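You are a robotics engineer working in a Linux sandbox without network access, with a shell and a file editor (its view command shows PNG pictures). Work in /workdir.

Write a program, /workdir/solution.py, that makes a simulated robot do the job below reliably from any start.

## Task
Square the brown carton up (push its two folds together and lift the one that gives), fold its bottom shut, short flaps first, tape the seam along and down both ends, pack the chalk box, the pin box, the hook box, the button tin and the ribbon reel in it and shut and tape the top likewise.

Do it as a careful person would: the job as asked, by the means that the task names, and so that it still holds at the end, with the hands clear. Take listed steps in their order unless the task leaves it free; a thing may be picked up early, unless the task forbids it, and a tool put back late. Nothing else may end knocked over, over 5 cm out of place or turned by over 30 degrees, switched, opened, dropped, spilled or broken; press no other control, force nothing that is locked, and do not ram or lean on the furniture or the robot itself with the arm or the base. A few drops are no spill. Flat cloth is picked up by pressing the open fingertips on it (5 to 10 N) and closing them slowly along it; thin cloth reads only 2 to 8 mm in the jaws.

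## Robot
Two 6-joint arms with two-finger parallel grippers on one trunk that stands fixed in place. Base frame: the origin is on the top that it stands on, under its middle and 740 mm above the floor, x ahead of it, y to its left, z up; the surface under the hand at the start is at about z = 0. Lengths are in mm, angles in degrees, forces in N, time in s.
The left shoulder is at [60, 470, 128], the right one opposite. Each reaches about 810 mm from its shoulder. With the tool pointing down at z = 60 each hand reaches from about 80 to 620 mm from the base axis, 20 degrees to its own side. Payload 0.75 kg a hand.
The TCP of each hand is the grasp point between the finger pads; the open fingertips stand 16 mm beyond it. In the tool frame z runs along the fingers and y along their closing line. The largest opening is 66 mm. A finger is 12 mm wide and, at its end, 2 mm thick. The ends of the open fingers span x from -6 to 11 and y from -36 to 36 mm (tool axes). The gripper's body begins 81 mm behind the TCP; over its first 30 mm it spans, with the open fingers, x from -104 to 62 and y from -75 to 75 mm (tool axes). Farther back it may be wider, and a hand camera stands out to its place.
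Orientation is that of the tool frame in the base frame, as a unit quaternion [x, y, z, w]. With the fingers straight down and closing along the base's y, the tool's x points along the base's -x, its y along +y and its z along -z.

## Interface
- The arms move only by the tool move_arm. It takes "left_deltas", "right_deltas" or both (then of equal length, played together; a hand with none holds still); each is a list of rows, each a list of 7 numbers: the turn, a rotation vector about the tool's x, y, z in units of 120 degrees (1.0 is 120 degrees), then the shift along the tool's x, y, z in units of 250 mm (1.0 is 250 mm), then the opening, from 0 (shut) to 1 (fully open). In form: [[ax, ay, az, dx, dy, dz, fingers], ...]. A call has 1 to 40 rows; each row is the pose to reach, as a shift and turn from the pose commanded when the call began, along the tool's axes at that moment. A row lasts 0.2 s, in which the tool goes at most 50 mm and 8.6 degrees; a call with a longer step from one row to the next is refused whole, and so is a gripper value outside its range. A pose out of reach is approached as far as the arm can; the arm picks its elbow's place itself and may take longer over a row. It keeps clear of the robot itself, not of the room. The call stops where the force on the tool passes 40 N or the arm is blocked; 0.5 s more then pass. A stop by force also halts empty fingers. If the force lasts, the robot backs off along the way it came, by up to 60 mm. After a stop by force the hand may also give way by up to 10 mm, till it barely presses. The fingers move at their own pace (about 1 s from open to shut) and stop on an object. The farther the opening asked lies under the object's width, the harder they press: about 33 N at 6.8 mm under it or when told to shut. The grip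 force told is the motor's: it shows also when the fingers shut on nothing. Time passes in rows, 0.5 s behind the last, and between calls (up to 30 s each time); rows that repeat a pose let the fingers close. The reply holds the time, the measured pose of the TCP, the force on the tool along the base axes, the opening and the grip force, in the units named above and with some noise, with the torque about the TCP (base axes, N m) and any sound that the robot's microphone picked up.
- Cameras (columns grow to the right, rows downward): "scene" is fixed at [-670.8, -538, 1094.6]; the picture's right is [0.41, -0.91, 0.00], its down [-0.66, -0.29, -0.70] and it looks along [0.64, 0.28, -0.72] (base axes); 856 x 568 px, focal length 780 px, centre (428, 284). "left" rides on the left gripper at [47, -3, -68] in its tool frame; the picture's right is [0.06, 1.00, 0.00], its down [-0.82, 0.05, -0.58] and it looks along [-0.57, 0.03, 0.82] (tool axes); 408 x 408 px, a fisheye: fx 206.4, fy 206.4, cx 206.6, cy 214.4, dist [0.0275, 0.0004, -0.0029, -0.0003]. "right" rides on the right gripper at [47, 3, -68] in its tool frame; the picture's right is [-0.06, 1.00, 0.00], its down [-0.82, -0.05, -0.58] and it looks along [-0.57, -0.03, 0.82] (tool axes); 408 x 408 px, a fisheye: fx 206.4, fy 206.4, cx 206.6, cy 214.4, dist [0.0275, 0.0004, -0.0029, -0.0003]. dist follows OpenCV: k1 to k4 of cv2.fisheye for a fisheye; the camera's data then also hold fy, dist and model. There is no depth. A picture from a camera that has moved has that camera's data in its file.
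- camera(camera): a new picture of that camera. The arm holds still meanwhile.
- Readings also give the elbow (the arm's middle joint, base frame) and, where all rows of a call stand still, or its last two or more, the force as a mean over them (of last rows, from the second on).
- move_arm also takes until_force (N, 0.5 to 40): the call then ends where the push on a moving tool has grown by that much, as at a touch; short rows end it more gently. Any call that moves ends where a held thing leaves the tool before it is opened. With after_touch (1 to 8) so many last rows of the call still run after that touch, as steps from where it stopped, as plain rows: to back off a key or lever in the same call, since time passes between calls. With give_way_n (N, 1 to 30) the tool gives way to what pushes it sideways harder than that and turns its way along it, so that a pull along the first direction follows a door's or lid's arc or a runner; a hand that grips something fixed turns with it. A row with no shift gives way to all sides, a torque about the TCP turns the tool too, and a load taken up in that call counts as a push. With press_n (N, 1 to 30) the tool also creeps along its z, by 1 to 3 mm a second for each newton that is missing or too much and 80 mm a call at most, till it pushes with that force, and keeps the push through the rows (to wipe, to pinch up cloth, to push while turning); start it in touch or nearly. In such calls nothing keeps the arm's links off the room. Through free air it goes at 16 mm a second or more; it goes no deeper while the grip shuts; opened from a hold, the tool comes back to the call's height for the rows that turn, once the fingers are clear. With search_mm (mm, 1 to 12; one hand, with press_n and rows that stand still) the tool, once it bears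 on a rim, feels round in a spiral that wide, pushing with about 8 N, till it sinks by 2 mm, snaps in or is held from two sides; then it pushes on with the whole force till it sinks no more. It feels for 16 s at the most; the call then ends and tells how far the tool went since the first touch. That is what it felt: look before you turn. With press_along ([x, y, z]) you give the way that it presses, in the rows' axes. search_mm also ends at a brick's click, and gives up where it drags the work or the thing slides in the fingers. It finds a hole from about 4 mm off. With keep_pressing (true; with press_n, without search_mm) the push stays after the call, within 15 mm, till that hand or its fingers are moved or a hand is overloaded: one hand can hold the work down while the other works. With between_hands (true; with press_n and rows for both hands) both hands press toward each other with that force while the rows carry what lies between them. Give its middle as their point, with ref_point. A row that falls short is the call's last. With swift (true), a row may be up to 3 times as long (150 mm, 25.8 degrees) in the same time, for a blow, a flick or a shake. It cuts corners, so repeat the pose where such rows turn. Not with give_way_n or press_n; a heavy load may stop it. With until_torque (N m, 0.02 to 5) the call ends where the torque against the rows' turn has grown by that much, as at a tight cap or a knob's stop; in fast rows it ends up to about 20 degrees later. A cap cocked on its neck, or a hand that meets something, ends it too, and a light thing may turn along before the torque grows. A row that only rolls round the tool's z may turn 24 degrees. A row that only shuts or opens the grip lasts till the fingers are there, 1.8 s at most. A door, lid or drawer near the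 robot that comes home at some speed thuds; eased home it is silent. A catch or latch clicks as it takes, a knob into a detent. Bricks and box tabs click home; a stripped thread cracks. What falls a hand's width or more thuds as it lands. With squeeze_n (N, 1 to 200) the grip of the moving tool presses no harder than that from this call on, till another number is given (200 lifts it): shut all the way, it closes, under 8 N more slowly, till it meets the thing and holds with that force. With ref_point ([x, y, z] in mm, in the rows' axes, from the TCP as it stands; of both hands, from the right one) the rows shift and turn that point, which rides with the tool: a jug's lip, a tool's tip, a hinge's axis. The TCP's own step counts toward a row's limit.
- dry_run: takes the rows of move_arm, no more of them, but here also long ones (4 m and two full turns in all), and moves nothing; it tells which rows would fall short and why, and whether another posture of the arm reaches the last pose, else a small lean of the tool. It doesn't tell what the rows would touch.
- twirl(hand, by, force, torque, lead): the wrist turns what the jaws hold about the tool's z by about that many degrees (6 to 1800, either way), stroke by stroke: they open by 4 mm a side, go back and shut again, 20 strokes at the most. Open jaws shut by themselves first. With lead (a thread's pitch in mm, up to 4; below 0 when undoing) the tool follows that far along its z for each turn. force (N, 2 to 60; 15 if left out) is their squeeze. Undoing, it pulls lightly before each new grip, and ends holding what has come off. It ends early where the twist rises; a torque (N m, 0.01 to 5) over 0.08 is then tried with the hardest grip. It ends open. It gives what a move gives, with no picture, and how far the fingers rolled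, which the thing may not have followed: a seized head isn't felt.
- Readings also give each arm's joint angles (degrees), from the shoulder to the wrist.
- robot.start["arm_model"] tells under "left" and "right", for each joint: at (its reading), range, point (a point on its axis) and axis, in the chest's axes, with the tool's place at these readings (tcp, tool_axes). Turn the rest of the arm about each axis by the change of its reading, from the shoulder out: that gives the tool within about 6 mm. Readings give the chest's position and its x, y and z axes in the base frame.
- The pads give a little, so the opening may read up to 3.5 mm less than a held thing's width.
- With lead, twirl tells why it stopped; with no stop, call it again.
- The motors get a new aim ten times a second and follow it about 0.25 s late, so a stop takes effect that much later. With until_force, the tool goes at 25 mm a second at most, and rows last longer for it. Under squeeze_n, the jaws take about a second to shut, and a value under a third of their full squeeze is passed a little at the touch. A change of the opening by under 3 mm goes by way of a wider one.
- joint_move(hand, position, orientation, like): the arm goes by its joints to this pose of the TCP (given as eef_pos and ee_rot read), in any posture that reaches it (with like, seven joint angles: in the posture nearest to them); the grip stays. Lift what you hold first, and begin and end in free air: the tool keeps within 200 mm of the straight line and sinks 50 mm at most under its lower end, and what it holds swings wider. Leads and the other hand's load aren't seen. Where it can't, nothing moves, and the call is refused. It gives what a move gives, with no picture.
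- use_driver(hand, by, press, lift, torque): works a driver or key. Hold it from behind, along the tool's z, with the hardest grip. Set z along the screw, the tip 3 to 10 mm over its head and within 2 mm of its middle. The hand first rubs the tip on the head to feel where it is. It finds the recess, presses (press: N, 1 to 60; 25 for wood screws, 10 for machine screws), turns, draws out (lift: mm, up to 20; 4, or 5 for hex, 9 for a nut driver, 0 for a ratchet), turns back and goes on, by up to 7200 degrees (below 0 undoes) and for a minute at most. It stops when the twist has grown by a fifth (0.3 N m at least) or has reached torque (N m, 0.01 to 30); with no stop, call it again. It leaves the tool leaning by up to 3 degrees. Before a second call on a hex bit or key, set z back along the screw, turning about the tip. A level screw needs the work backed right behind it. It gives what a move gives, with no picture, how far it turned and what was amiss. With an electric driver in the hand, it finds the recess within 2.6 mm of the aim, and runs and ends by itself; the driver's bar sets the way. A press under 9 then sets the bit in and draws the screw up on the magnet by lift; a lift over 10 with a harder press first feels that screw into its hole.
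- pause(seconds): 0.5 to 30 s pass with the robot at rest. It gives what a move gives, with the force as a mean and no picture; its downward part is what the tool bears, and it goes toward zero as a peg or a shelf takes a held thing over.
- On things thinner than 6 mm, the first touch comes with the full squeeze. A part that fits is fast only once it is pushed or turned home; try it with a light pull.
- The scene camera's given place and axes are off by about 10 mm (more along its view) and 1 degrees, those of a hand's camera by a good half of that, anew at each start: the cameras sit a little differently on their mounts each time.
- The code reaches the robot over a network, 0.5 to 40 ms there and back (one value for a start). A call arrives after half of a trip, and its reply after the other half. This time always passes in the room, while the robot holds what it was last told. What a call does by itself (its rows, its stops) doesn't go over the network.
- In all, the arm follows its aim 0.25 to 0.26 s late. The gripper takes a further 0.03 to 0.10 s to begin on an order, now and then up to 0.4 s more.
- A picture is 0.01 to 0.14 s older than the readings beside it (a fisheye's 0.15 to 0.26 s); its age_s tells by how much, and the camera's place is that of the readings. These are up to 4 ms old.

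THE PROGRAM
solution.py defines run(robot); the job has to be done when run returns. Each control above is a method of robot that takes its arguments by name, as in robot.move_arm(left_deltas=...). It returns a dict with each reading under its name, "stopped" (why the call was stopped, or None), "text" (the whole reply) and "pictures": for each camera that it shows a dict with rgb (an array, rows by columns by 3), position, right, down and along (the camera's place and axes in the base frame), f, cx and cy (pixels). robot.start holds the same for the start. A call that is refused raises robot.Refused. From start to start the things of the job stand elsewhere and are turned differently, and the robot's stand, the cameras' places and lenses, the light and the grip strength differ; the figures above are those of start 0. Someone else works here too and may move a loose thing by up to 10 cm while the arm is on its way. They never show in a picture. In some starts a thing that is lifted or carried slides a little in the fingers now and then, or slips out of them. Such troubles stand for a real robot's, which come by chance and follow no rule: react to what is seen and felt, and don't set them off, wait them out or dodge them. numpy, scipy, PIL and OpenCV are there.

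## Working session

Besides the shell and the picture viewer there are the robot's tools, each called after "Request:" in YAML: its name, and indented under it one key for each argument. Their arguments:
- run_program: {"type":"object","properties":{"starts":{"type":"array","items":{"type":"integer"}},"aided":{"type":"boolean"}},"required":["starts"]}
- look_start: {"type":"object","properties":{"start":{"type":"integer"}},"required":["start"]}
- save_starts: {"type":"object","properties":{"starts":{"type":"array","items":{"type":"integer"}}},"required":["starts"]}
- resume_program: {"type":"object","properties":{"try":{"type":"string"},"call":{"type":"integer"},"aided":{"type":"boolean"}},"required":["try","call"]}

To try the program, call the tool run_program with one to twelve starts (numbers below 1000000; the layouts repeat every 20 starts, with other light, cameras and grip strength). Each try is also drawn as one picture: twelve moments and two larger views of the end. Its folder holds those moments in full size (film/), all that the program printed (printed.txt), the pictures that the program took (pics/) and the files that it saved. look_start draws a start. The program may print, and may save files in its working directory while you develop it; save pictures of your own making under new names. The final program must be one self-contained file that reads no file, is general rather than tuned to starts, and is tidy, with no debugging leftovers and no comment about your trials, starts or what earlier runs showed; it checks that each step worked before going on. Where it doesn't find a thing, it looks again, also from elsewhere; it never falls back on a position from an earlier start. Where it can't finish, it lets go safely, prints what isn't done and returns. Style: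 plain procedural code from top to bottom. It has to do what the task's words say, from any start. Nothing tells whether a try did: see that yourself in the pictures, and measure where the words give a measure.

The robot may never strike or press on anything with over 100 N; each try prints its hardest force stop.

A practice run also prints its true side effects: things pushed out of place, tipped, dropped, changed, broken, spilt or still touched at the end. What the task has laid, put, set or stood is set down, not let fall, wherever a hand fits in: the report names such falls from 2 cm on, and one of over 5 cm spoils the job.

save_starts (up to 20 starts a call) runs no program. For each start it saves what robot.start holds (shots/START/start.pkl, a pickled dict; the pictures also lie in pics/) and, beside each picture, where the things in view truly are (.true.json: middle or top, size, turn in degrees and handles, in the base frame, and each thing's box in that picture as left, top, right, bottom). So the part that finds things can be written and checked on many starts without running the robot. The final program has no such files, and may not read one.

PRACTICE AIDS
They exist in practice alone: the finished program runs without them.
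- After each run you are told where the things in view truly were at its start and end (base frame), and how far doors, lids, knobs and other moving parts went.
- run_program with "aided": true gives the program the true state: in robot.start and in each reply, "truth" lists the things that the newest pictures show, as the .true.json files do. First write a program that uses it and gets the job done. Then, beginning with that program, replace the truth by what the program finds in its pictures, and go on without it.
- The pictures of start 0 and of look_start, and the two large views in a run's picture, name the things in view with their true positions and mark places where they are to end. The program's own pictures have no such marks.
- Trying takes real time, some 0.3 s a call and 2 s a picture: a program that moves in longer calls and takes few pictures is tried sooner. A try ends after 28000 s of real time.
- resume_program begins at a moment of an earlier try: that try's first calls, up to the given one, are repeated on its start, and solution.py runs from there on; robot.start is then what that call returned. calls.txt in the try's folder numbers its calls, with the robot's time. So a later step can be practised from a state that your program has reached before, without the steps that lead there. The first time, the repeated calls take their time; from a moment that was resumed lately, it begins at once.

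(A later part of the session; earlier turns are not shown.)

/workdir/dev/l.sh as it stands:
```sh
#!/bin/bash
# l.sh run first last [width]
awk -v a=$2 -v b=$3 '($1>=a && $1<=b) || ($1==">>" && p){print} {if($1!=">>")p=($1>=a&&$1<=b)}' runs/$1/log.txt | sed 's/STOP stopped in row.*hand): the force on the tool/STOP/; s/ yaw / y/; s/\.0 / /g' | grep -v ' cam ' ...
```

Request:
run_program:
  starts: [27,31,25,20,35,22,33,38]
  aided: true

```text
start 27: the program ran to its end; ended at 518 s after 287 calls; force stops 0; side effects: pk goods was pushed out of place; picture: runs/062_start27/film.png
truly, at the start (base frame, mm): brown carton middle [68.0, -226.0, 2.0], turned -111.0 degrees; chalk box middle [256.0, 164.0, 26.0], turned -105.0 degrees; brown carton inside top [31.0, -212.0, 79.0], turned -111.0 degrees; pin box middle [125.0, 6.0, 23.0], turned -98.0 degrees; hook box middle [144.0, 104.0, 25.0], turned -102.0 degrees; button tin middle [220.0, -18.0, 26.0], turned -101.0 degrees; ribbon reel middle [240.0, 72.0, 26.0], turned -111.0 degrees; purple shorts middle [414.0, 334.0, 22.0]; carton leaflet middle [402.0, -312.0, 133.0], turned -85.0 degrees; thread stand base middle [475.0, -295.0, 638.0], turned -90.0 degrees; brown carton back top flap middle [94.0, -395.0, 11.0], turned to 0.0 degrees (shut 90.0, open 0.0); brown carton front top flap middle [147.0, -255.0, 2.0], turned to 0.0 degrees (shut 90.0, open 0.0); brown carton left top flap middle [156.0, -221.0, 8.0], turned to 0.0 degrees (shut 90.0, open 0.0); red tape gun middle [93.0, -637.0, 29.0], turned 3.0 degrees; brown carton back wall middle [16.0, -366.0, 11.0], turned to 178.0 degrees (shut 90.0, open 0.0); brown carton left wall middle [81.0, -193.0, 8.0], turned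 to 2.0 degrees (shut 90.0, open 0.0)
truly, at the end (base frame, mm): brown carton middle [186.0, 56.0, 122.0], turned -163.0 degrees; chalk box middle [216.0, 388.0, 26.0], turned -103.0 degrees; brown carton inside top [208.0, -17.0, 161.0], turned -163.0 degrees; pin box middle [89.0, 226.0, 23.0], turned -96.0 degrees; hook box middle [106.0, 325.0, 25.0], turned -100.0 degrees; button tin middle [185.0, 204.0, 26.0], turned -100.0 degrees; ribbon reel middle [202.0, 294.0, 26.0], turned -110.0 degrees; brown carton front bottom flap middle [197.0, 20.0, 167.0], turned to 90.3 degrees (shut 90.0, open 0.0); brown carton back bottom flap middle [225.0, -53.0, 167.0], turned to 90.0 degrees (shut 90.0, open 0.0); brown carton left bottom flap middle [282.0, 3.0, 163.0], turned to 90.3 degrees (shut 90.0, open 0.0); brown carton right bottom flap middle [140.0, -36.0, 163.0], turned to 90.6 degrees (shut 90.0, open 0.0); brown carton back wall middle [236.0, -89.0, 122.0], turned to 87.8 degrees (shut 90.0, open 0.0); brown carton left wall middle [318.0, 16.0, 122.0], turned to 92.2 degrees (shut 90.0, open 0.0); brown carton right wall middle [104.0, -49.0, 122.0], turned to 92.2 degrees (shut 90.0, open 0.0); brown carton front top flap middle [185.0, 57.0, 38.0], turned to -1.9 degrees (shut 90.0, open 0.0); brown carton back top flap middle [236.0, -89.0, 38.0], turned to 0.5 degrees (shut 90.0, open 0.0)
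truly, parts that move: brown carton back top flap turns from 90 (shut) to 0 (open) degrees: 0 at the start, -0.5 to 2.9 on the way, 0.5 at the end; brown carton front top flap turns from 90 (shut) to 0 (open) degrees: 0 at the start, -7.8 to 3.2 on the way, -1.9 at the end; brown carton left top flap turns from 90 (shut) to 0 (open) degrees: 0 at the start, 0 to 0 on the way, 0 at the end; brown carton back wall turns from 90 (shut) to 0 (open) degrees: 178 at the start, 45 to 178 on the way, 87.8 at the end; brown carton left wall turns from 90 (shut) to 0 (open) degrees: 2 at the start, 2 to 135 on the way, 92.2 at the end; brown carton left bottom flap turns from 90 (shut) to 0 (open) degrees: 0 at the start, 0 to 149 on the way, 90.3 at the end; brown carton front bottom flap turns from 90 (shut) to 0 (open) degrees: 0 at the start, -69.4 to 90.4 on the way, 90.3 at the end; brown carton back bottom flap turns from 90 (shut) to 0 (open) degrees: 0 at the start, -70.1 to 90.4 on the way, 90 at the end
^^^^^^^^^^^^
  File "solution.py", line 715, in look_from
    swing(**poses, hold=2)
    ~~~~~^^^^^^^^^^^^^^^^^
  File "solution.py", line 273, in swing
    paths[LEFT] = joint_path(LEFT, rig.aim[LEFT], left)
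                  ~~~~~~~~~~^^^^^^^^^^^^^^^^^^^^^^^^^^^
  File "solution.py", line 263, in joint_path
    raise Trouble('a place is out of reach')
<run_path>.Trouble: a place is out of reach

start 31: the program ran to its end; ended at 531 s after 290 calls; force stops 0; side effects: pk goods was pushed out of place; picture: runs/062_start31/film.png
truly, at the start (base frame, mm): brown carton middle [138.0, -253.0, 2.0], turned -92.0 degrees; chalk box middle [188.0, 60.0, 26.0], turned 87.0 degrees; brown carton inside top [99.0, -251.0, 79.0], turned -92.0 degrees; pin box middle [282.0, 242.0, 23.0], turned 95.0 degrees; hook box middle [284.0, 142.0, 25.0], turned 91.0 degrees; button tin middle [184.0, 246.0, 26.0], turned 91.0 degrees; ribbon reel middle [184.0, 154.0, 26.0], turned 81.0 degrees; carton leaflet middle [470.0, -345.0, 133.0], turned -90.0 degrees; trimmings board middle [234.0, 153.0, 6.0], turned 91.0 degrees; brown carton left top flap middle [220.0, -221.0, 8.0], turned to 0.0 degrees (shut 90.0, open 0.0); brown carton front top flap middle [222.0, -256.0, 2.0], turned to 0.0 degrees (shut 90.0, open 0.0); purple shorts middle [464.0, 284.0, 22.0]; brown carton left wall middle [140.0, -217.0, 8.0], turned to 2.0 degrees (shut 90.0, open 0.0); brown carton back top flap middle [216.0, -406.0, 11.0], turned to 0.0 degrees (shut 90.0, open 0.0); green t-shirt middle [633.0, 4.0, 29.0]; brown carton back wall middle [132.0, -402.0, 11.0], turned to 178.0 degrees (shut 90.0, open 0.0)
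truly, at the end (base frame, mm): brown carton middle [181.0, 55.0, 122.0], turned -166.0 degrees; chalk box middle [159.0, 190.0, 26.0], turned 88.0 degrees; brown carton inside top [200.0, -19.0, 161.0], turned -166.0 degrees; pin box middle [250.0, 374.0, 23.0], turned 96.0 degrees; hook box middle [254.0, 274.0, 25.0], turned 92.0 degrees; button tin middle [158.0, 370.0, 26.0], turned 92.0 degrees; ribbon reel middle [153.0, 284.0, 26.0], turned 82.0 degrees; brown carton front bottom flap middle [190.0, 18.0, 167.0], turned to 90.4 degrees (shut 90.0, open 0.0); brown carton back bottom flap middle [215.0, -55.0, 167.0], turned to 90.1 degrees (shut 90.0, open 0.0); brown carton left bottom flap middle [274.0, -1.0, 163.0], turned to 91.1 degrees (shut 90.0, open 0.0); brown carton right bottom flap middle [131.0, -35.0, 162.0], turned to 92.3 degrees (shut 90.0, open 0.0); brown carton back wall middle [224.0, -92.0, 122.0], turned to 87.9 degrees (shut 90.0, open 0.0); brown carton left wall middle [311.0, 10.0, 122.0], turned to 92.1 degrees (shut 90.0, open 0.0); brown carton right wall middle [94.0, -46.0, 122.0], turned to 92.1 degrees (shut 90.0, open 0.0); brown carton front top flap middle [181.0, 55.0, 38.0], turned to 0.6 degrees (shut 90.0, open 0.0); brown carton back top flap middle [224.0, -92.0, 38.0], turned to 0.1 degrees (shut 90.0, open 0.0)
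truly, parts that move: brown carton left top flap turns from 90 (shut) to 0 (open) degrees: 0 at the start, 0 to 0 on the way, 0 at the end; brown carton front top flap turns from 90 (shut) to 0 (open) degrees: 0 at the start, -6.2 to 2.6 on the way, 0.6 at the end; brown carton left wall turns from 90 (shut) to 0 (open) degrees: 2 at the start, 2 to 135 on the way, 92.1 at the end; brown carton back top flap turns from 90 (shut) to 0 (open) degrees: 0 at the start, -1.3 to 2.7 on the way, 0.1 at the end; brown carton back wall turns from 90 (shut) to 0 (open) degrees: 178 at the start, 45 to 178 on the way, 87.9 at the end; brown carton left bottom flap turns from 90 (shut) to 0 (open) degrees: 0 at the start, 0 to 150.3 on the way, 91.1 at the end; brown carton front bottom flap turns from 90 (shut) to 0 (open) degrees: 0 at the start, -66.5 to 90.4 on the way, 90.4 at the end; brown carton back bottom flap turns from 90 (shut) to 0 (open) degrees: 0 at the start, -61.6 to 90.4 on the way, 90.1 at the end
^^^^^^^^^^^^
  File "solution.py", line 715, in look_from
    swing(**poses, hold=2)
    ~~~~~^^^^^^^^^^^^^^^^^
  File "solution.py", line 273, in swing
    paths[LEFT] = joint_path(LEFT, rig.aim[LEFT], left)
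                  ~~~~~~~~~~^^^^^^^^^^^^^^^^^^^^^^^^^^^
  File "solution.py", line 263, in joint_path
    raise Trouble('a place is out of reach')
<run_path>.Trouble: a place is out of reach

start 25: the program ran to its end; ended at 87 s after 57 calls; force stops 1, the hardest at 40 N; side effects: pk goods was pushed out of place; pk goods is still touched; picture: runs/062_start25/film.png
truly, at the start (base frame, mm): chalk box middle [364.0, -40.0, 26.0], turned 179.0 degrees; brown carton inside top [83.0, -274.0, 79.0], turned -66.0 degrees; pin box middle [180.0, 50.0, 23.0], turned -174.0 degrees; hook box middle [280.0, 54.0, 25.0], turned -178.0 degrees; button tin middle [178.0, -48.0, 26.0], turned -178.0 degrees; ribbon reel middle [270.0, -46.0, 26.0], turned 172.0 degrees; carton leaflet middle [475.0, -335.0, 133.0], turned -94.0 degrees; brown carton back top flap middle [257.0, -361.0, 11.0], turned to 0.0 degrees (shut 90.0, open 0.0); brown carton back wall middle [180.0, -395.0, 11.0], turned to 178.0 degrees (shut 90.0, open 0.0); purple shorts middle [465.0, 284.0, 22.0]; brown carton back bottom flap middle [104.0, -429.0, 11.0], turned to 0.0 degrees (shut 90.0, open 0.0); red tape gun middle [170.0, -683.0, 29.0], turned -18.0 degrees; brown carton front top flap middle [196.0, -224.0, 2.0], turned to 0.0 degrees (shut 90.0, open 0.0); brown carton left top flap middle [178.0, -194.0, 8.0], turned to 0.0 degrees (shut 90.0, open 0.0); brown carton left wall middle [105.0, -226.0, 8.0], turned to 2.0 degrees (shut 90.0, open 0.0); brown carton front bottom flap middle [43.0, -292.0, 2.0], turned to 0.0 degrees (shut 90.0, open 0.0)
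truly, at the end (base frame, mm): chalk box middle [214.0, 203.0, 26.0], turned 170.0 degrees; brown carton inside top [83.0, -274.0, 79.0], turned -66.0 degrees; pin box middle [46.0, 321.0, 23.0], turned 177.0 degrees; hook box middle [145.0, 309.0, 25.0], turned 173.0 degrees; button tin middle [29.0, 224.0, 26.0], turned 174.0 degrees; ribbon reel middle [120.0, 212.0, 26.0], turned 164.0 degrees; trimmings board middle [128.0, 262.0, 6.0], turned 174.0 degrees; carton leaflet middle [475.0, -335.0, 133.0], turned -94.0 degrees; purple shorts middle [465.0, 284.0, 22.0]; brown carton back top flap middle [257.0, -361.0, 11.0], turned to 0.0 degrees (shut 90.0, open 0.0); brown carton back wall middle [180.0, -395.0, 11.0], turned to 178.0 degrees (shut 90.0, open 0.0); brown carton front top flap middle [196.0, -224.0, 2.0], turned to 0.0 degrees (shut 90.0, open 0.0); brown carton left top flap middle [178.0, -194.0, 8.0], turned to 0.0 degrees (shut 90.0, open 0.0)
truly, parts that move: brown carton back top flap turns from 90 (shut) to 0 (open) degrees: 0 at the start, 0 to 0 on the way, 0 at the end; brown carton back wall turns from 90 (shut) to 0 (open) degrees: 178 at the start, 178 to 178 on the way, 178 at the end; brown carton back bottom flap turns from 90 (shut) to 0 (open) degrees: 0 at the start, 0 to 0 on the way, 0 at the end; brown carton front top flap turns from 90 (shut) to 0 (open) degrees: 0 at the start, 0 to 0 on the way, 0 at the end; brown carton left top flap turns from 90 (shut) to 0 (open) degrees: 0 at the start, 0 to 0 on the way, 0 at the end; brown carton left wall turns from 90 (shut) to 0 (open) degrees: 2 at the start, 2 to 2 on the way, 2 at the end; brown carton front bottom flap turns from 90 (shut) to 0 (open) degrees: 0 at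 the start, 0 to 0 on the way, 0 at the end; brown carton left bottom flap turns from 90 (shut) to 0 (open) degrees: 0 at the start, 0 to 0 on the way, 0 at the end
  !57 slide_board/slide/drag stopped in row 1 (left hand): the force on the tool passed its limit at 40 N (the readings are from after the stop); the commanded pose is now the measured one 
^^^^^^^^^^^^^
  File "solution.py", line 257, in move
    return play(in_steps(ways, mm, deg), **options)
  File "solution.py", line 238, in play
    raise Trouble('the arm was stopped: ' + stopped)
<run_path>.Trouble: the arm was stopped: stopped in row 1 (left hand): the force on the tool passed its limit at 40 N (the readings are from after the stop); the commanded pose is now the measured one

start 20: the program ran to its end; ended at 86 s after 53 calls; force stops 1, the hardest at 40 N; side effects: pk goods was pushed out of place; picture: runs/062_start20/film.png
truly, at the start (base frame, mm): brown carton middle [157.0, -300.0, 2.0], turned -89.0 degrees; chalk box middle [176.0, -107.0, 26.0], turned 96.0 degrees; brown carton inside top [117.0, -301.0, 79.0], turned -89.0 degrees; pin box middle [241.0, 87.0, 23.0], turned 104.0 degrees; hook box middle [258.0, -11.0, 25.0], turned 100.0 degrees; button tin middle [143.0, 76.0, 26.0], turned 100.0 degrees; ribbon reel middle [157.0, -15.0, 26.0], turned 90.0 degrees; trimmings board middle [207.0, -8.0, 6.0], turned 100.0 degrees; carton leaflet middle [502.0, -362.0, 133.0], turned -103.0 degrees; brown carton back top flap middle [244.0, -448.0, 11.0], turned to 0.0 degrees (shut 90.0, open 0.0); brown carton front top flap middle [240.0, -298.0, 2.0], turned to 0.0 degrees (shut 90.0, open 0.0); brown carton left top flap middle [236.0, -263.0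, 8.0], turned to 0.0 degrees (shut 90.0, open 0.0); brown carton back wall middle [160.0, -450.0, 11.0], turned to 178.0 degrees (shut 90.0, open 0.0); brown carton left wall middle [156.0, -265.0, 8.0], turned to 2.0 degrees (shut 90.0, open 0.0); brown carton left bottom flap middle [76.0, -267.0, 8.0], turned to 0.0 degrees (shut 90.0, open 0.0); red tape gun middle [180.0, -627.0, 29.0], turned 2.0 degrees
truly, at the end (base frame, mm): brown carton middle [157.0, -300.0, 2.0], turned -89.0 degrees; chalk box middle [172.0, 69.0, 26.0], turned 96.0 degrees; brown carton inside top [117.0, -301.0, 79.0], turned -89.0 degrees; pin box middle [239.0, 263.0, 23.0], turned 103.0 degrees; hook box middle [255.0, 164.0, 25.0], turned 99.0 degrees; button tin middle [141.0, 253.0, 26.0], turned 99.0 degrees; ribbon reel middle [154.0, 161.0, 26.0], turned 89.0 degrees; trimmings board middle [204.0, 169.0, 6.0], turned 99.0 degrees; purple shorts middle [464.0, 284.0, 22.0]; carton leaflet middle [502.0, -362.0, 133.0], turned -103.0 degrees; brown carton left top flap middle [236.0, -263.0, 8.0], turned to 0.0 degrees (shut 90.0, open 0.0); brown carton front top flap middle [240.0, -298.0, 2.0], turned to 0.0 degrees (shut 90.0, open 0.0); brown carton back top flap middle [244.0, -448.0, 11.0], turned to 0.0 degrees (shut 90.0, open 0.0); brown carton left wall middle [156.0, -265.0, 8.0], turned to 2.0 degrees (shut 90.0, open 0.0); brown carton left bottom flap middle [76.0, -267.0, 8.0], turned to 0.0 degrees (shut 90.0, open 0.0)
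truly, parts that move: brown carton back top flap turns from 90 (shut) to 0 (open) degrees: 0 at the start, 0 to 0 on the way, 0 at the end; brown carton front top flap turns from 90 (shut) to 0 (open) degrees: 0 at the start, 0 to 0 on the way, 0 at the end; brown carton left top flap turns from 90 (shut) to 0 (open) degrees: 0 at the start, 0 to 0 on the way, 0 at the end; brown carton back wall turns from 90 (shut) to 0 (open) degrees: 178 at the start, 178 to 178 on the way, 178 at the end; brown carton left wall turns from 90 (shut) to 0 (open) degrees: 2 at the start, 2 to 2 on the way, 2 at the end; brown carton left bottom flap turns from 90 (shut) to 0 (open) degrees: 0 at the start, 0 to 0 on the way, 0 at the end; brown carton front bottom flap turns from 90 (shut) to 0 (open) degrees: 0 at the start, 0 to 0 on the way, 0 at the end
  !53 slide_board/slide/drag stopped in row 2 (left hand): the force on the tool passed its limit at 40 N (the readings are from after the stop); the commanded pose is now the measured one 
^^^^^^^^^^^^^
  File "solution.py", line 257, in move
    return play(in_steps(ways, mm, deg), **options)
  File "solution.py", line 238, in play
    raise Trouble('the arm was stopped: ' + stopped)
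<run_path>.Trouble: the arm was stopped: stopped in row 2 (left hand): the force on the tool passed its limit at 40 N (the readings are from after the stop); the commanded pose is now the measured one

start 35: the program ran to its end; ended at 530 s after 295 calls; force stops 0; side effects: pk goods was pushed out of place; picture: runs/062_start35/film.png
truly, at the start (base frame, mm): brown carton middle [61.0, -239.0, 2.0], turned -99.0 degrees; chalk box middle [115.0, -52.0, 26.0], turned 87.0 degrees; brown carton inside top [22.0, -232.0, 79.0], turned -99.0 degrees; pin box middle [212.0, 129.0, 23.0], turned 94.0 degrees; hook box middle [212.0, 29.0, 25.0], turned 90.0 degrees; button tin middle [114.0, 134.0, 26.0], turned 90.0 degrees; ribbon reel middle [112.0, 42.0, 26.0], turned 80.0 degrees; purple shorts middle [414.0, 334.0, 22.0]; carton leaflet middle [436.0, -271.0, 133.0], turned -81.0 degrees; thread stand base middle [475.0, -295.0, 638.0], turned -90.0 degrees; brown carton back top flap middle [120.0, -400.0, 11.0], turned to 0.0 degrees (shut 90.0, open 0.0); brown carton front top flap middle [144.0, -252.0, 2.0], turned to 0.0 degrees (shut 90.0, open 0.0); brown carton left top flap middle [145.0, -217.0, 8.0], turned to 0.0 degrees (shut 90.0, open 0.0); red tape gun middle [131.0, -652.0, 29.0], turned 21.0 degrees; brown carton back wall middle [37.0, -387.0, 11.0], turned to 178.0 degrees (shut 90.0, open 0.0); brown carton left wall middle [67.0, -204.0, 8.0], turned to 2.0 degrees (shut 90.0, open 0.0)
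truly, at the end (base frame, mm): brown carton middle [184.0, 51.0, 122.0], turned -164.0 degrees; chalk box middle [154.0, 185.0, 26.0], turned 87.0 degrees; brown carton inside top [205.0, -23.0, 161.0], turned -164.0 degrees; pin box middle [250.0, 367.0, 23.0], turned 94.0 degrees; hook box middle [251.0, 266.0, 25.0], turned 90.0 degrees; button tin middle [155.0, 367.0, 26.0], turned 94.0 degrees; ribbon reel middle [151.0, 279.0, 26.0], turned 80.0 degrees; brown carton front bottom flap middle [194.0, 14.0, 167.0], turned to 90.4 degrees (shut 90.0, open 0.0); brown carton back bottom flap middle [219.0, -60.0, 167.0], turned to 90.2 degrees (shut 90.0, open 0.0); brown carton left bottom flap middle [278.0, -4.0, 162.0], turned to 92.0 degrees (shut 90.0, open 0.0); brown carton right bottom flap middle [135.0, -42.0, 162.0], turned to 91.6 degrees (shut 90.0, open 0.0); brown carton back wall middle [229.0, -96.0, 122.0], turned to 88.7 degrees (shut 90.0, open 0.0); brown carton left wall middle [314.0, 7.0, 122.0], turned to 91.3 degrees (shut 90.0, open 0.0); brown carton right wall middle [99.0, -53.0, 122.0], turned to 91.3 degrees (shut 90.0, open 0.0); brown carton front top flap middle [184.0, 52.0, 38.0], turned to -1.8 degrees (shut 90.0, open 0.0); brown carton back top flap middle [229.0, -96.0, 38.0], turned to 0.7 degrees (shut 90.0, open 0.0)
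truly, parts that move: brown carton back top flap turns from 90 (shut) to 0 (open) degrees: 0 at the start, -2.8 to 2.9 on the way, 0.7 at the end; brown carton front top flap turns from 90 (shut) to 0 (open) degrees: 0 at the start, -8.3 to 3.1 on the way, -1.8 at the end; brown carton left top flap turns from 90 (shut) to 0 (open) degrees: 0 at the start, 0 to 0 on the way, 0 at the end; brown carton back wall turns from 90 (shut) to 0 (open) degrees: 178 at the start, 45 to 178 on the way, 88.7 at the end; brown carton left wall turns from 90 (shut) to 0 (open) degrees: 2 at the start, 2 to 135 on the way, 91.3 at the end; brown carton left bottom flap turns from 90 (shut) to 0 (open) degrees: 0 at the start, 0 to 151.7 on the way, 92 at the end; brown carton front bottom flap turns from 90 (shut) to 0 (open) degrees: 0 at the start, -64.3 to 90.5 on the way, 90.4 at the end; brown carton back bottom flap turns from 90 (shut) to 0 (open) degrees: 0 at the start, -62.3 to 90.5 on the way, 90.2 at the end
  147 see carton err 3,13,0 m0.75 pics 1 val 79 true 84 BAD
^^^^^^^^^^^^
  File "solution.py", line 715, in look_from
    swing(**poses, hold=2)
    ~~~~~^^^^^^^^^^^^^^^^^
  File "solution.py", line 273, in swing
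    paths[LEFT] = joint_path(LEFT, rig.aim[LEFT], left)
                  ~~~~~~~~~~^^^^^^^^^^^^^^^^^^^^^^^^^^^
  File "solution.py", line 263, in joint_path
    raise Trouble('a place is out of reach')
<run_path>.Trouble: a place is out of reach

start 22: the program ran to its end; ended at 664 s after 361 calls; force stops 1, the hardest at 57 N; side effects: pk goods was pushed out of place; picture: runs/062_start22/film.png
truly, at the start (base frame, mm): chalk box middle [293.0, 206.0, 26.0], turned -94.0 degrees; brown carton inside top [85.0, -275.0, 79.0], turned -107.0 degrees; pin box middle [195.0, 26.0, 23.0], turned -87.0 degrees; hook box middle [195.0, 126.0, 25.0], turned -91.0 degrees; button tin middle [293.0, 20.0, 26.0], turned -90.0 degrees; ribbon reel middle [295.0, 112.0, 26.0], turned -100.0 degrees; purple shorts middle [464.0, 284.0, 22.0]; carton leaflet middle [460.0, -323.0, 133.0], turned -90.0 degrees; brown carton front top flap middle [203.0, -311.0, 2.0], turned to 0.0 degrees (shut 90.0, open 0.0); brown carton back top flap middle [159.0, -454.0, 11.0], turned to 0.0 degrees (shut 90.0, open 0.0); brown carton left top flap middle [210.0, -276.0, 8.0], turned to 0.0 degrees (shut 90.0, open 0.0); brown carton left wall middle [134.0, -253.0, 8.0], turned to 2.0 degrees (shut 90.0, open 0.0); brown carton back wall middle [79.0, -430.0, 11.0], turned to 178.0 degrees (shut 90.0, open 0.0); red tape gun middle [167.0, -622.0, 29.0], turned -2.0 degrees; brown carton left bottom flap middle [57.0, -229.0, 8.0], turned to 0.0 degrees (shut 90.0, open 0.0); brown carton front bottom flap middle [43.0, -262.0, 2.0], turned to 0.0 degrees (shut 90.0, open 0.0)
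truly, at the end (base frame, mm): brown carton middle [93.0, -199.0, 122.0], turned -88.0 degrees; chalk box middle [222.0, 393.0, 26.0], turned -94.0 degrees; brown carton inside top [170.0, -197.0, 161.0], turned -88.0 degrees; pin box middle [121.0, 214.0, 23.0], turned -87.0 degrees; hook box middle [123.0, 314.0, 25.0], turned -91.0 degrees; button tin middle [219.0, 207.0, 26.0], turned -91.0 degrees; ribbon reel middle [223.0, 299.0, 26.0], turned -101.0 degrees; brown carton back bottom flap middle [235.0, -201.0, 203.0], turned to 18.1 degrees (shut 90.0, open 0.0); brown carton front bottom flap middle [124.0, -198.0, 190.0], turned to 53.0 degrees (shut 90.0, open 0.0); brown carton left bottom flap middle [167.0, -126.0, 163.0], turned to 90.4 degrees (shut 90.0, open 0.0); brown carton right bottom flap middle [174.0, -274.0, 163.0], turned to 90.2 degrees (shut 90.0, open 0.0); brown carton back wall middle [247.0, -201.0, 122.0], turned to 92.6 degrees (shut 90.0, open 0.0); brown carton left wall middle [167.0, -88.0, 122.0], turned to 87.4 degrees (shut 90.0, open 0.0); brown carton right wall middle [173.0, -312.0, 122.0], turned to 87.4 degrees (shut 90.0, open 0.0); brown carton back top flap middle [247.0, -201.0, 38.0], turned to 0.6 degrees (shut 90.0, open 0.0); brown carton left top flap middle [167.0, -88.0, 42.0], turned to 0.0 degrees (shut 90.0, open 0.0)
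truly, parts that move: brown carton front top flap turns from 90 (shut) to 0 (open) degrees: 0 at the start, -8.7 to 2.3 on the way, 0.1 at the end; brown carton back top flap turns from 90 (shut) to 0 (open) degrees: 0 at the start, -1.3 to 2.4 on the way, 0.6 at the end; brown carton left top flap turns from 90 (shut) to 0 (open) degrees: 0 at the start, 0 to 0 on the way, 0 at the end; brown carton left wall turns from 90 (shut) to 0 (open) degrees: 2 at the start, 2 to 135 on the way, 87.4 at the end; brown carton back wall turns from 90 (shut) to 0 (open) degrees: 178 at the start, 45 to 178 on the way, 92.6 at the end; brown carton left bottom flap turns from 90 (shut) to 0 (open) degrees: 0 at the start, 0 to 149.1 on the way, 90.4 at the end; brown carton front bottom flap turns from 90 (shut) to 0 (open) degrees: 0 at the start, -67.8 to 90.4 on the way, 53 at the end; brown carton back bottom flap turns from 90 (shut) to 0 (open) degrees: 0 at the start, -63.5 to 90.3 on the way, 18.1 at the end
  NOT SEEN carton
  327 see carton err 986,184,-69 m0.00 pics 12 val 0,0,0,0,0 true -3 53 13 90 90 BAD
  !333 turn_over None left hand out of reach, approached as far as the arm can: row 28 (row 28: the arm would meet the robot's body; short by 5.0 mm and 4.0 degrees)
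  !334 turn_over None left hand out of reach, approached as far as the arm can: row 1 (row 1: the arm would meet the robot's body; short by 19.0 mm and 6.0 degrees)
  !336 turn_over None left hand out of reach, approached as far as the arm can: row 1 (row 1: the arm would meet the robot's body; short by 4.0 mm and 1.0 degrees)
  !337 turn_over None left hand out of reach, approached as far as the arm can: row 1 (row 1: the arm would meet the robot's body; short by 9.0 mm and 5.0 degrees)
  !338 turn_over None left hand out of reach, approached as far as the arm can: row 9 (row 9: joint 4 at its end (1 is at the shoulder); short by 12.0 mm and 4.0 degrees)
  !339 turn_over None left hand out of reach, approached as far as the arm can: row 1 (row 1: joint 4 at its end (1 is at the shoulder); short by 4.0 mm and 1.0 degrees)
  !340 turn_over None left hand out of reach, approached as far as the arm can: row 1 (row 1: joint 4 at its end (1 is at the shoulder); short by 6.0 mm and 2.0 degrees)
  !341 turn_over None left hand out of reach, approached as far as the arm can: row 1 (row 1: joint 4 at its end (1 is at the shoulder); short by 21.0 mm and 5.0 degrees)
  !343 see_carton None right hand out of reach, approached as far as the arm can: row 8 (row 8: joint 5 at its end (1 is at the shoulder); short by 9.0 mm and 4.0 degrees) /
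  !344 see_carton None the right forearm leant on something, up to 13 N
  !350 see_carton None left hand out of reach, approached as far as the arm can: row 4 (row 4: joint 4 at its end (1 is at the shoulder); short by 8.0 mm and 2.0 degrees)
  NOT SEEN carton
  361 see carton err 1029,180,-76 m0.00 pics 12 val 0,0,0,0,0 true -3 53 18 90 90 BAD
both_sides(at, [step]).items()})
    ~~~~~^^^^^^^^^^^^^^^^^^^^^^^^^^^^^^^^^^^^^^^^^^^^^^^^^^^^^^^^^^^^^^^^^^^^^
  File "solution.py", line 273, in swing
    paths[LEFT] = joint_path(LEFT, rig.aim[LEFT], left)
                  ~~~~~~~~~~^^^^^^^^^^^^^^^^^^^^^^^^^^^
  File "solution.py", line 263, in joint_path
    raise Trouble('a place is out of reach')
<run_path>.Trouble: a place is out of reach

start 33: the program ran to its end; ended at 539 s after 297 calls; force stops 0; side effects: pk goods was pushed out of place; tape gun is still touched; picture: runs/062_start33/film.png
truly, at the start (base frame, mm): brown carton middle [185.0, -290.0, 2.0], turned -106.0 degrees; chalk box middle [320.0, -1.0, 26.0], turned -176.0 degrees; brown carton inside top [147.0, -279.0, 79.0], turned -106.0 degrees; pin box middle [129.0, 73.0, 23.0], turned -169.0 degrees; hook box middle [228.0, 86.0, 25.0], turned -173.0 degrees; button tin middle [136.0, -25.0, 26.0], turned -173.0 degrees; ribbon reel middle [227.0, -15.0, 26.0], turned 177.0 degrees; trimmings board middle [223.0, 35.0, 6.0], turned -173.0 degrees; brown carton left top flap middle [271.0, -278.0, 8.0], turned to 0.0 degrees (shut 90.0, open 0.0); brown carton left wall middle [195.0, -256.0, 8.0], turned to 2.0 degrees (shut 90.0, open 0.0); brown carton front top flap middle [266.0, -313.0, 2.0], turned to 0.0 degrees (shut 90.0, open 0.0); carton leaflet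 middle [507.0, -350.0, 133.0], turned -72.0 degrees; brown carton left bottom flap middle [118.0, -234.0, 8.0], turned to 0.0 degrees (shut 90.0, open 0.0); brown carton back top flap middle [225.0, -457.0, 11.0], turned to 0.0 degrees (shut 90.0, open 0.0); brown carton back wall middle [144.0, -434.0, 11.0], turned to 178.0 degrees (shut 90.0, open 0.0); brown carton front bottom flap middle [104.0, -267.0, 2.0], turned to 0.0 degrees (shut 90.0, open 0.0)
truly, at the end (base frame, mm): brown carton middle [66.0, -183.0, 122.0], turned 110.0 degrees; chalk box middle [218.0, 236.0, 26.0], turned 178.0 degrees; brown carton inside top [-6.0, -209.0, 161.0], turned 110.0 degrees; pin box middle [34.0, 329.0, 23.0], turned -175.0 degrees; hook box middle [134.0, 332.0, 25.0], turned -179.0 degrees; button tin middle [32.0, 230.0, 26.0], turned -178.0 degrees; ribbon reel middle [124.0, 231.0, 26.0], turned 172.0 degrees; red tape gun middle [24.0, -100.0, 312.0], turned -57.0 degrees; brown carton right bottom flap middle [-33.0, -138.0, 164.0], turned to 88.5 degrees (shut 90.0, open 0.0); brown carton front bottom flap middle [37.0, -194.0, 190.0], turned to 53.3 degrees (shut 90.0, open 0.0); brown carton back bottom flap middle [-51.0, -221.0, 190.0], turned to 52.9 degrees (shut 90.0, open 0.0); brown carton left bottom flap middle [20.0, -276.0, 163.0], turned to 91.0 degrees (shut 90.0, open 0.0); brown carton back wall middle [-80.0, -231.0, 122.0], turned to 91.9 degrees (shut 90.0, open 0.0); brown carton front top flap middle [67.0, -183.0, 38.0], turned to -1.4 degrees (shut 90.0, open 0.0); trimmings board middle [124.0, 282.0, 6.0], turned -178.0 degrees; brown carton left wall middle [32.0, -312.0, 122.0], turned to 88.1 degrees (shut 90.0, open 0.0)
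truly, parts that move: brown carton left top flap turns from 90 (shut) to 0 (open) degrees: 0 at the start, 0 to 0 on the way, 0 at the end; brown carton left wall turns from 90 (shut) to 0 (open) degrees: 2 at the start, 2 to 126 on the way, 88.1 at the end; brown carton front top flap turns from 90 (shut) to 0 (open) degrees: 0 at the start, -4.9 to 2 on the way, -1.4 at the end; brown carton left bottom flap turns from 90 (shut) to 0 (open) degrees: 0 at the start, 0 to 150.9 on the way, 91 at the end; brown carton back top flap turns from 90 (shut) to 0 (open) degrees: 0 at the start, -0.4 to 2.9 on the way, 1.6 at the end; brown carton back wall turns from 90 (shut) to 0 (open) degrees: 178 at the start, 54 to 178 on the way, 91.9 at the end; brown carton front bottom flap turns from 90 (shut) to 0 (open) degrees: 0 at the start, -66.2 to 90.4 on the way, 53.3 at the end; brown carton back bottom flap turns from 90 (shut) to 0 (open) degrees: 0 at the start, -58.5 to 90.4 on the way, 52.9 at the end
  135 see carton err 32,69,0 m0.54 pics 1 val 49 true 81 BAD
  142 see carton err 3,13,0 m0.76 pics 1 val 65 true 68 BAD
  NOT SEEN carton
  172 see carton err 981,-5,5 m0.00 pics 12 val 0,0,0,0,0 true -17 1 -1 0 0 BAD

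  File "solution.py", line 1282, in roller_height
    return local(chained(pose_of(RIGHT), see_grip()), *ROLLER)[2]
                                         ~~~~~~~~^^
  File "solution.py", line 1624, in w
    try: r=fn(*a,**k)
           ~~^^^^^^^^
  File "solution.py", line 798, in see_grip
    raise Trouble('the tape gun is not in the hand')
<run_path>.Trouble: the tape gun is not in the hand

start 38: the program ran to its end; ended at 502 s after 277 calls; force stops 1, the hardest at 40 N; side effects: pk goods was pushed out of place; picture: runs/062_start38/film.png
truly, at the start (base frame, mm): brown carton middle [186.0, -181.0, 2.0], turned -107.0 degrees; chalk box middle [356.0, 6.0, 26.0], turned 175.0 degrees; brown carton inside top [148.0, -169.0, 79.0], turned -107.0 degrees; pin box middle [178.0, 109.0, 23.0], turned -178.0 degrees; hook box middle [278.0, 107.0, 25.0], turned 178.0 degrees; button tin middle [170.0, 12.0, 26.0], turned 178.0 degrees; ribbon reel middle [262.0, 7.0, 26.0], turned 168.0 degrees; trimmings board middle [265.0, 57.0, 6.0], turned 178.0 degrees; brown carton left top flap middle [273.0, -170.0, 8.0], turned to 0.0 degrees (shut 90.0, open 0.0); brown carton left wall middle [196.0, -147.0, 8.0], turned to 2.0 degrees (shut 90.0, open 0.0); brown carton front top flap middle [266.0, -205.0, 2.0], turned to 0.0 degrees (shut 90.0, open 0.0); carton leaflet middle [502.0, -334.0, 133.0], turned -93.0 degrees; green t-shirt middle [633.0, 4.0, 29.0]; purple shorts middle [465.0, 284.0, 22.0]; brown carton back top flap middle [223.0, -349.0, 11.0], turned to 0.0 degrees (shut 90.0, open 0.0); brown carton left bottom flap middle [120.0, -124.0, 8.0], turned to 0.0 degrees (shut 90.0, open 0.0)
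truly, at the end (base frame, mm): brown carton middle [185.0, 52.0, 122.0], turned -166.0 degrees; chalk box middle [220.0, 210.0, 26.0], turned 171.0 degrees; brown carton inside top [205.0, -22.0, 161.0], turned -166.0 degrees; pin box middle [49.0, 324.0, 23.0], turned 179.0 degrees; hook box middle [149.0, 315.0, 25.0], turned 174.0 degrees; button tin middle [35.0, 227.0, 26.0], turned 175.0 degrees; ribbon reel middle [126.0, 217.0, 26.0], turned 165.0 degrees; brown carton front bottom flap middle [195.0, 15.0, 167.0], turned to 90.4 degrees (shut 90.0, open 0.0); brown carton back bottom flap middle [217.0, -59.0, 167.0], turned to 90.2 degrees (shut 90.0, open 0.0); brown carton left bottom flap middle [277.0, -4.0, 162.0], turned to 91.3 degrees (shut 90.0, open 0.0); brown carton right bottom flap middle [134.0, -39.0, 162.0], turned to 92.1 degrees (shut 90.0, open 0.0); brown carton back wall middle [226.0, -96.0, 122.0], turned to 89.2 degrees (shut 90.0, open 0.0); brown carton left wall middle [314.0, 6.0, 122.0], turned to 90.8 degrees (shut 90.0, open 0.0); brown carton right wall middle [97.0, -50.0, 122.0], turned to 90.8 degrees (shut 90.0, open 0.0); brown carton front top flap middle [185.0, 53.0, 38.0], turned to -1.3 degrees (shut 90.0, open 0.0); brown carton back top flap middle [226.0, -95.0, 38.0], turned to 1.1 degrees (shut 90.0, open 0.0)
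truly, parts that move: brown carton left top flap turns from 90 (shut) to 0 (open) degrees: 0 at the start, 0 to 0 on the way, 0 at the end; brown carton left wall turns from 90 (shut) to 0 (open) degrees: 2 at the start, 2 to 135 on the way, 90.8 at the end; brown carton front top flap turns from 90 (shut) to 0 (open) degrees: 0 at the start, -8.6 to 3.4 on the way, -1.3 at the end; brown carton back top flap turns from 90 (shut) to 0 (open) degrees: 0 at the start, -3 to 1.4 on the way, 1.1 at the end; brown carton left bottom flap turns from 90 (shut) to 0 (open) degrees: 0 at the start, 0 to 149.9 on the way, 91.3 at the end; brown carton back wall turns from 90 (shut) to 0 (open) degrees: 178 at the start, 45 to 178 on the way, 89.2 at the end; brown carton front bottom flap turns from 90 (shut) to 0 (open) degrees: 0 at the start, -65.8 to 90.5 on the way, 90.4 at the end; brown carton back bottom flap turns from 90 (shut) to 0 (open) degrees: 0 at the start, -66.4 to 90.5 on the way, 90.2 at the end
  129 see carton err 10,10,1 m0.71 pics 1 val 80 true 86 BAD
^^^^^^^^^^^^
  File "solution.py", line 715, in look_from
    swing(**poses, hold=2)
    ~~~~~^^^^^^^^^^^^^^^^^
  File "solution.py", line 273, in swing
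    paths[LEFT] = joint_path(LEFT, rig.aim[LEFT], left)
                  ~~~~~~~~~~^^^^^^^^^^^^^^^^^^^^^^^^^^^
  File "solution.py", line 263, in joint_path
    raise Trouble('a place is out of reach')
<run_path>.Trouble: a place is out of reach
```

```bash
cd /workdir; dev/l.sh 062_start25 44 57 150 | sed 's/ in .*//' ; dev/l.sh 062_start20 42 53 150 | sed 's/ in .*//'; grep -n "passed" runs/062_start38/log.txt runs/062_start22/log.txt | cut -c1-220
```

```text
44 drag t75 l 272,2,28 e 0,1,12 F -2,6,12 w62 | B 270,4 -178
45 drag t75 l 273,-1,28 e 1,-3,19 F -1,5,19 w62 | B 271,1 -178
46 drag t76 l 265,15,29 e 5,-10,18 F 3,-7,15 w62 | B 264,16 -178
47 drag t78 l 254,41,29 e 9,-11,23 F 3,-6,17 w62 | B 253,39 -179
48 drag t78 l 241,64,29 e 10,-12,23 F 4,-6,18 w61 | B 239,61 179
49 drag t79 l 227,86,29 e 10,-13,23 F 4,-7,20 w61 | B 226,83 178
50 drag t80 l 214,109,29 e 9,-14,21 F 3,-7,21 w62 | B 213,105 177
51 drag t81 l 200,136,28 e 8,-14,18 F 4,-8,18 w62 | B 198,131 176
52 drag t82 l 186,161,28 e 8,-15,19 F 4,-8,20 w61 | B 184,156 175
53 drag t83 l 172,186,29 e 8,-16,18 F 5,-9,22 w61 | B 170,182 175
54 drag t84 l 157,214,28 e 7,-16,16 F 4,-9,21 w61 | B 155,211 175
55 drag t85 l 144,239,29 e 6,-16,15 F 4,-10,24 w61 | B 142,236 174
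56 drag t86 l 130,264,29 e 7,-18,14 F 5,-12,28 w61 | B 128,261 174
57 drag t87 l 130,265,29 e 6,-18,11 F 0,1,4 w62 | B 128,262 174
>> ^^^^^^^^^^^^^
42 drag t76 l 213,-21,44 e 1,1,-4 F -1,3,0 w62 | B 207,-8 100
43 drag t78 l 214,-23,28 e 1,-1,25 F 0,-1,2 w62 | B 207,-8 100
44 drag t78 l 214,-23,28 e 2,-2,12 F 0,0,13 w62 | B 207,-8 100
45 drag t79 l 214,-24,28 e 1,-2,19 F 1,0,18 w63 | B 207,-8 100
46 drag t80 l 209,-6,29 e -2,-10,20 F 3,-9,15 w60 | B 203,8 100
47 drag t81 l 208,20,29 e -5,-14,24 F 1,-9,18 w60 | B 202,34 100
48 drag t82 l 210,48,30 e -6,-16,24 F 0,-10,22 w60 | B 203,61 100
49 drag t83 l 213,76,30 e -5,-14,20 F 0,-8,18 w60 | B 206,89 100
50 drag t84 l 214,100,29 e -3,-14,19 F 0,-8,17 w60 | B 206,114 100
51 drag t85 l 214,131,30 e -2,-13,20 F 2,-8,17 w60 | B 206,144 100
52 drag t86 l 212,155,30 e -1,-17,21 F 2,-10,24 w59 | B 204,167 99
53 drag t86 l 212,156,30 e 0,-47,18 F -1,2,-1 w59 | B 204,169 99
>> ^^^^^^^^^^^^^
runs/062_start38/log.txt:101:86 open_sleeve t135 r 28,-283,17 e 1,1,21 F 0,1,1 w0 | in 146,-25,79 yaw -121.0 lW=2 STOP stopped in row 7 (right hand): the force on the tool passed  
runs/062_start22/log.txt:114:98 open_sleeve t152 r 20,-282,18 e -1,1,22 F 0,1,6 w0 | in 143,-30,79 yaw -122.0 lW=2 STOP stopped in row 7 (right hand): the force on the tool passed  
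```

```bash
cd /workdir && for s in 22 33; do grep -E '^>> *[0-9]+-[0-9]+ |see carton|grip' runs/062_start$s/log.txt | cut -c1-140 | head -32; echo; done
```

```text
>>   59 see carton err 5,2,1 m0.67 pics 1 val 2 true 2
>>   73 see carton err 3,3,2 m0.67 pics 1 val 2 true 2
>>   93 see carton err 1,5,1 m0.61 pics 1 val 2 true 2
>> 94-124 open_sleeve t178 c 188,-37,81 yaw 56 v 83,-56,0 lW=87
>> 125-132 overbend t219 c 170,-72,79 yaw 56 v 83,-56,0 lW=92
>>   134 see carton err 4,-5,0 m0.67 pics 1 val 93 true 92
>>   141 see carton err 0,2,0 m0.77 pics 1 val 71 true 70
>> 135-142 push_past_pole t236 in 86,-127,79 yaw -124.0 
>> 143-153 stand_on_top t258 
>>   156 see carton err 3,-1,5 m0.75 pics 2 val 10,-1,1,0,0 true -10 1 -1 0 0
>> 157-165 spread_long_flaps t279 c 203,-16,122 yaw 6 v 0,0,-100 bB=-33 fB=-36 lW=88
>>   168 see carton err 4,3,2 m0.72 pics 2 val 3,-34,-33,1,0 true -2 -36 -33 0 0
>> 169-193 fold_short_flaps t322 c 200,-13,122 yaw 6 v 0,0,-100 bB=-33 fB=-36 lB=94 lW=87 rB=94
>>   196 see carton err 3,3,1 m0.80 pics 2 val 3,-33,-34,92,93 true -3 -36 -33 94 94
>> 197-212 bring_to_work t345 c 200,-23,122 yaw 13 v 0,0,-100 bB=-26 fB=-21 lB=91 lW=87 rB=91
>> 213-226 fold_long_flaps t385 c 204,-16,121 yaw 15 v 0,0,-100 bB=90 fB=52 lB=90 lW=92 rB=90
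>>   228 see carton err 3,0,0 m0.88 pics 1 val -3,58,83,92,90 true 2 52 90 90 90
>> 229-234 hold_long_flaps t398 c 205,-19,121 yaw 15 v 0,0,-100 bB=89 fB=90 lB=90 lW=92 rB=90
>>   236 see carton err 6,4,0 m0.73 pics 1 val 0,90,89,92,92 true 0 90 89 90 90
261 tape_seam/see_grip cam right in 203,-21,161 yaw -166.0 bB=84 fB=86 lB=90 rB=90
>>   261 grip m0.76 val 0,1 roller 142,35,113 err 6,-1,0 roller err 6,-1,0
267 tape_seam/see_grip cam right c 205,-20,121 yaw 15 v 0,0,-100 bB=83 fB=85 lB=90 lW=92 rB=90
>>   267 grip m0.67 val 10,3 roller 120,33,136 err 3,0,5 roller err 2,1,6
274 tape_seam/see_grip cam right c 168,-38,121 yaw 9 v 0,0,-100 bB=46 fB=90 lB=90 lW=92 rB=90
>>   274 grip m0.63 val 12,5 roller 123,21,142 err 2,-3,4 roller err 2,-3,4
277 tape_seam/see_grip cam right c 168,-38,121 yaw 9 v 0,0,-100 bB=46 fB=90 lB=90 lW=92 rB=90
>>   277 grip m0.57 val 12,6 roller 122,20,143 err 3,-2,4 roller err 1,-2,3
280 tape_seam/see_grip cam right c 168,-38,121 yaw 9 v 0,0,-100 bB=46 fB=90 lB=90 lW=92 rB=90
>>   280 grip m0.37 val 11,7 roller 120,25,132 err -6,-6,6 roller err -9,-10,2
281 see_grip t498 r -40,-81,296 e 0,-1,-1 F 1,0,0 w23 | c 168,-38,121 yaw 9 v 0,0,-100 bB=46 fB=90 lB=90 lW=92 rB=90  
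282 tape_seam/see_grip cam right c 168,-38,121 yaw 9 v 0,0,-100 bB=46 fB=90 lB=90 lW=92 rB=90
>>   282 grip m0.56 val 12,5 roller 123,19,143 err 2,-3,3 roller err 1,-3,2

>>   60 see carton err -1,2,1 m0.70 pics 1 val 2 true 2
>>   75 see carton err 1,4,0 m0.70 pics 1 val 2 true 2
>>   95 see carton err 1,4,0 m0.68 pics 1 val 2 true 2
>> 96-125 open_sleeve t174 c 188,-36,82 yaw 56 v 83,-56,-2 lW=86
>> 126-133 overbend t214 c 159,-92,78 yaw 57 v 84,-55,0 lW=81
>>   135 see carton err 32,69,0 m0.54 pics 1 val 49 true 81 BAD
>>   142 see carton err 3,13,0 m0.76 pics 1 val 65 true 68 BAD
>> 136-143 push_past_pole t237 in 87,-130,79 yaw -124.0 lW=68
>> 144-154 stand_on_top t258 in 240,-12,161 yaw -165.0 lW=73
>>   172 see carton err 981,-5,5 m0.00 pics 12 val 0,0,0,0,0 true -17 1 -1 0 0 BAD
>> 173-181 spread_long_flaps t326 c 214,-18,122 yaw -0 v 0,0,-100 bB=-30 fB=-35 lW=90
>>   184 see carton err 5,1,0 m0.72 pics 2 val 0,-35,-25,2,0 true -0 -35 -30 0 0
>> 185-209 fold_short_flaps t369 c 210,-20,122 yaw -1 v 0,0,-100 bB=-30 fB=-35 lB=94 lW=87 rB=93
>>   212 see carton err 3,2,2 m0.77 pics 2 val 4,-33,-29,92,95 true -3 -35 -30 94 93
>> 213-230 bring_to_work t393 c 198,-22,121 yaw 13 v 0,0,-100 bB=-23 fB=-21 lB=93 lW=87 rB=93
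>> 231-246 fold_long_flaps t435 in 200,-16,161 yaw -166.0 bB=90 fB=52 lB=92 rB=91
>>   248 see carton err 4,0,0 m0.89 pics 1 val -2,58,83,92,92 true 0 52 90 92 91
>> 249-254 hold_long_flaps t447 in 200,-20,161 yaw -166.0 bB=89 fB=90 lB=92 rB=91
>>   256 see carton err 3,6,-1 m0.66 pics 1 val -2,88,91,92,92 true 0 90 89 92 91
281 tape_seam/see_grip cam right in 201,-21,161 yaw -166.0 bB=85 fB=86 lB=92 rB=90
>>   281 grip m0.76 val 0,1 roller 144,35,115 err 1,3,0 roller err 0,3,0
287 tape_seam/see_grip cam right c 203,-20,121 yaw 15 v 0,0,-100 bB=83 fB=84 lB=92 lW=91 rB=90
>>   287 grip m0.68 val 1,2 roller 141,34,115 err 3,3,1 roller err 0,3,2
294 tape_seam/see_grip cam right in -6,-208,161 yaw 111.0 bB=53 fB=56 lB=91 rB=88
>>   294 grip m0.17 val -3,-2 roller 144,29,108 err 8,35,2 roller err 53,140,-11
295 see_grip t537 r -2,-69,306 e 25,0,-8 F 10,-4,-6 w24 | in -6,-209,161 yaw 110.0 bB=53 fB=54 lB=91 rB=88  
296 tape_seam/see_grip cam right in -6,-209,161 yaw 110.0 bB=53 fB=54 lB=91 rB=88
>>   296 grip m0.18 val -2,0 roller 143,31,108 err 8,34,1 roller err 54,141,-14
297 see_grip t539 r -6,-69,319 e 21,0,-10 F 7,-1,-6 w24 | in -6,-209,161 yaw 110.0 bB=53 fB=53 lB=91 rB=88  
    return local(chained(pose_of(RIGHT), see_grip()), *ROLLER)[2]
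  File "solution.py", line 798, in see_grip
```

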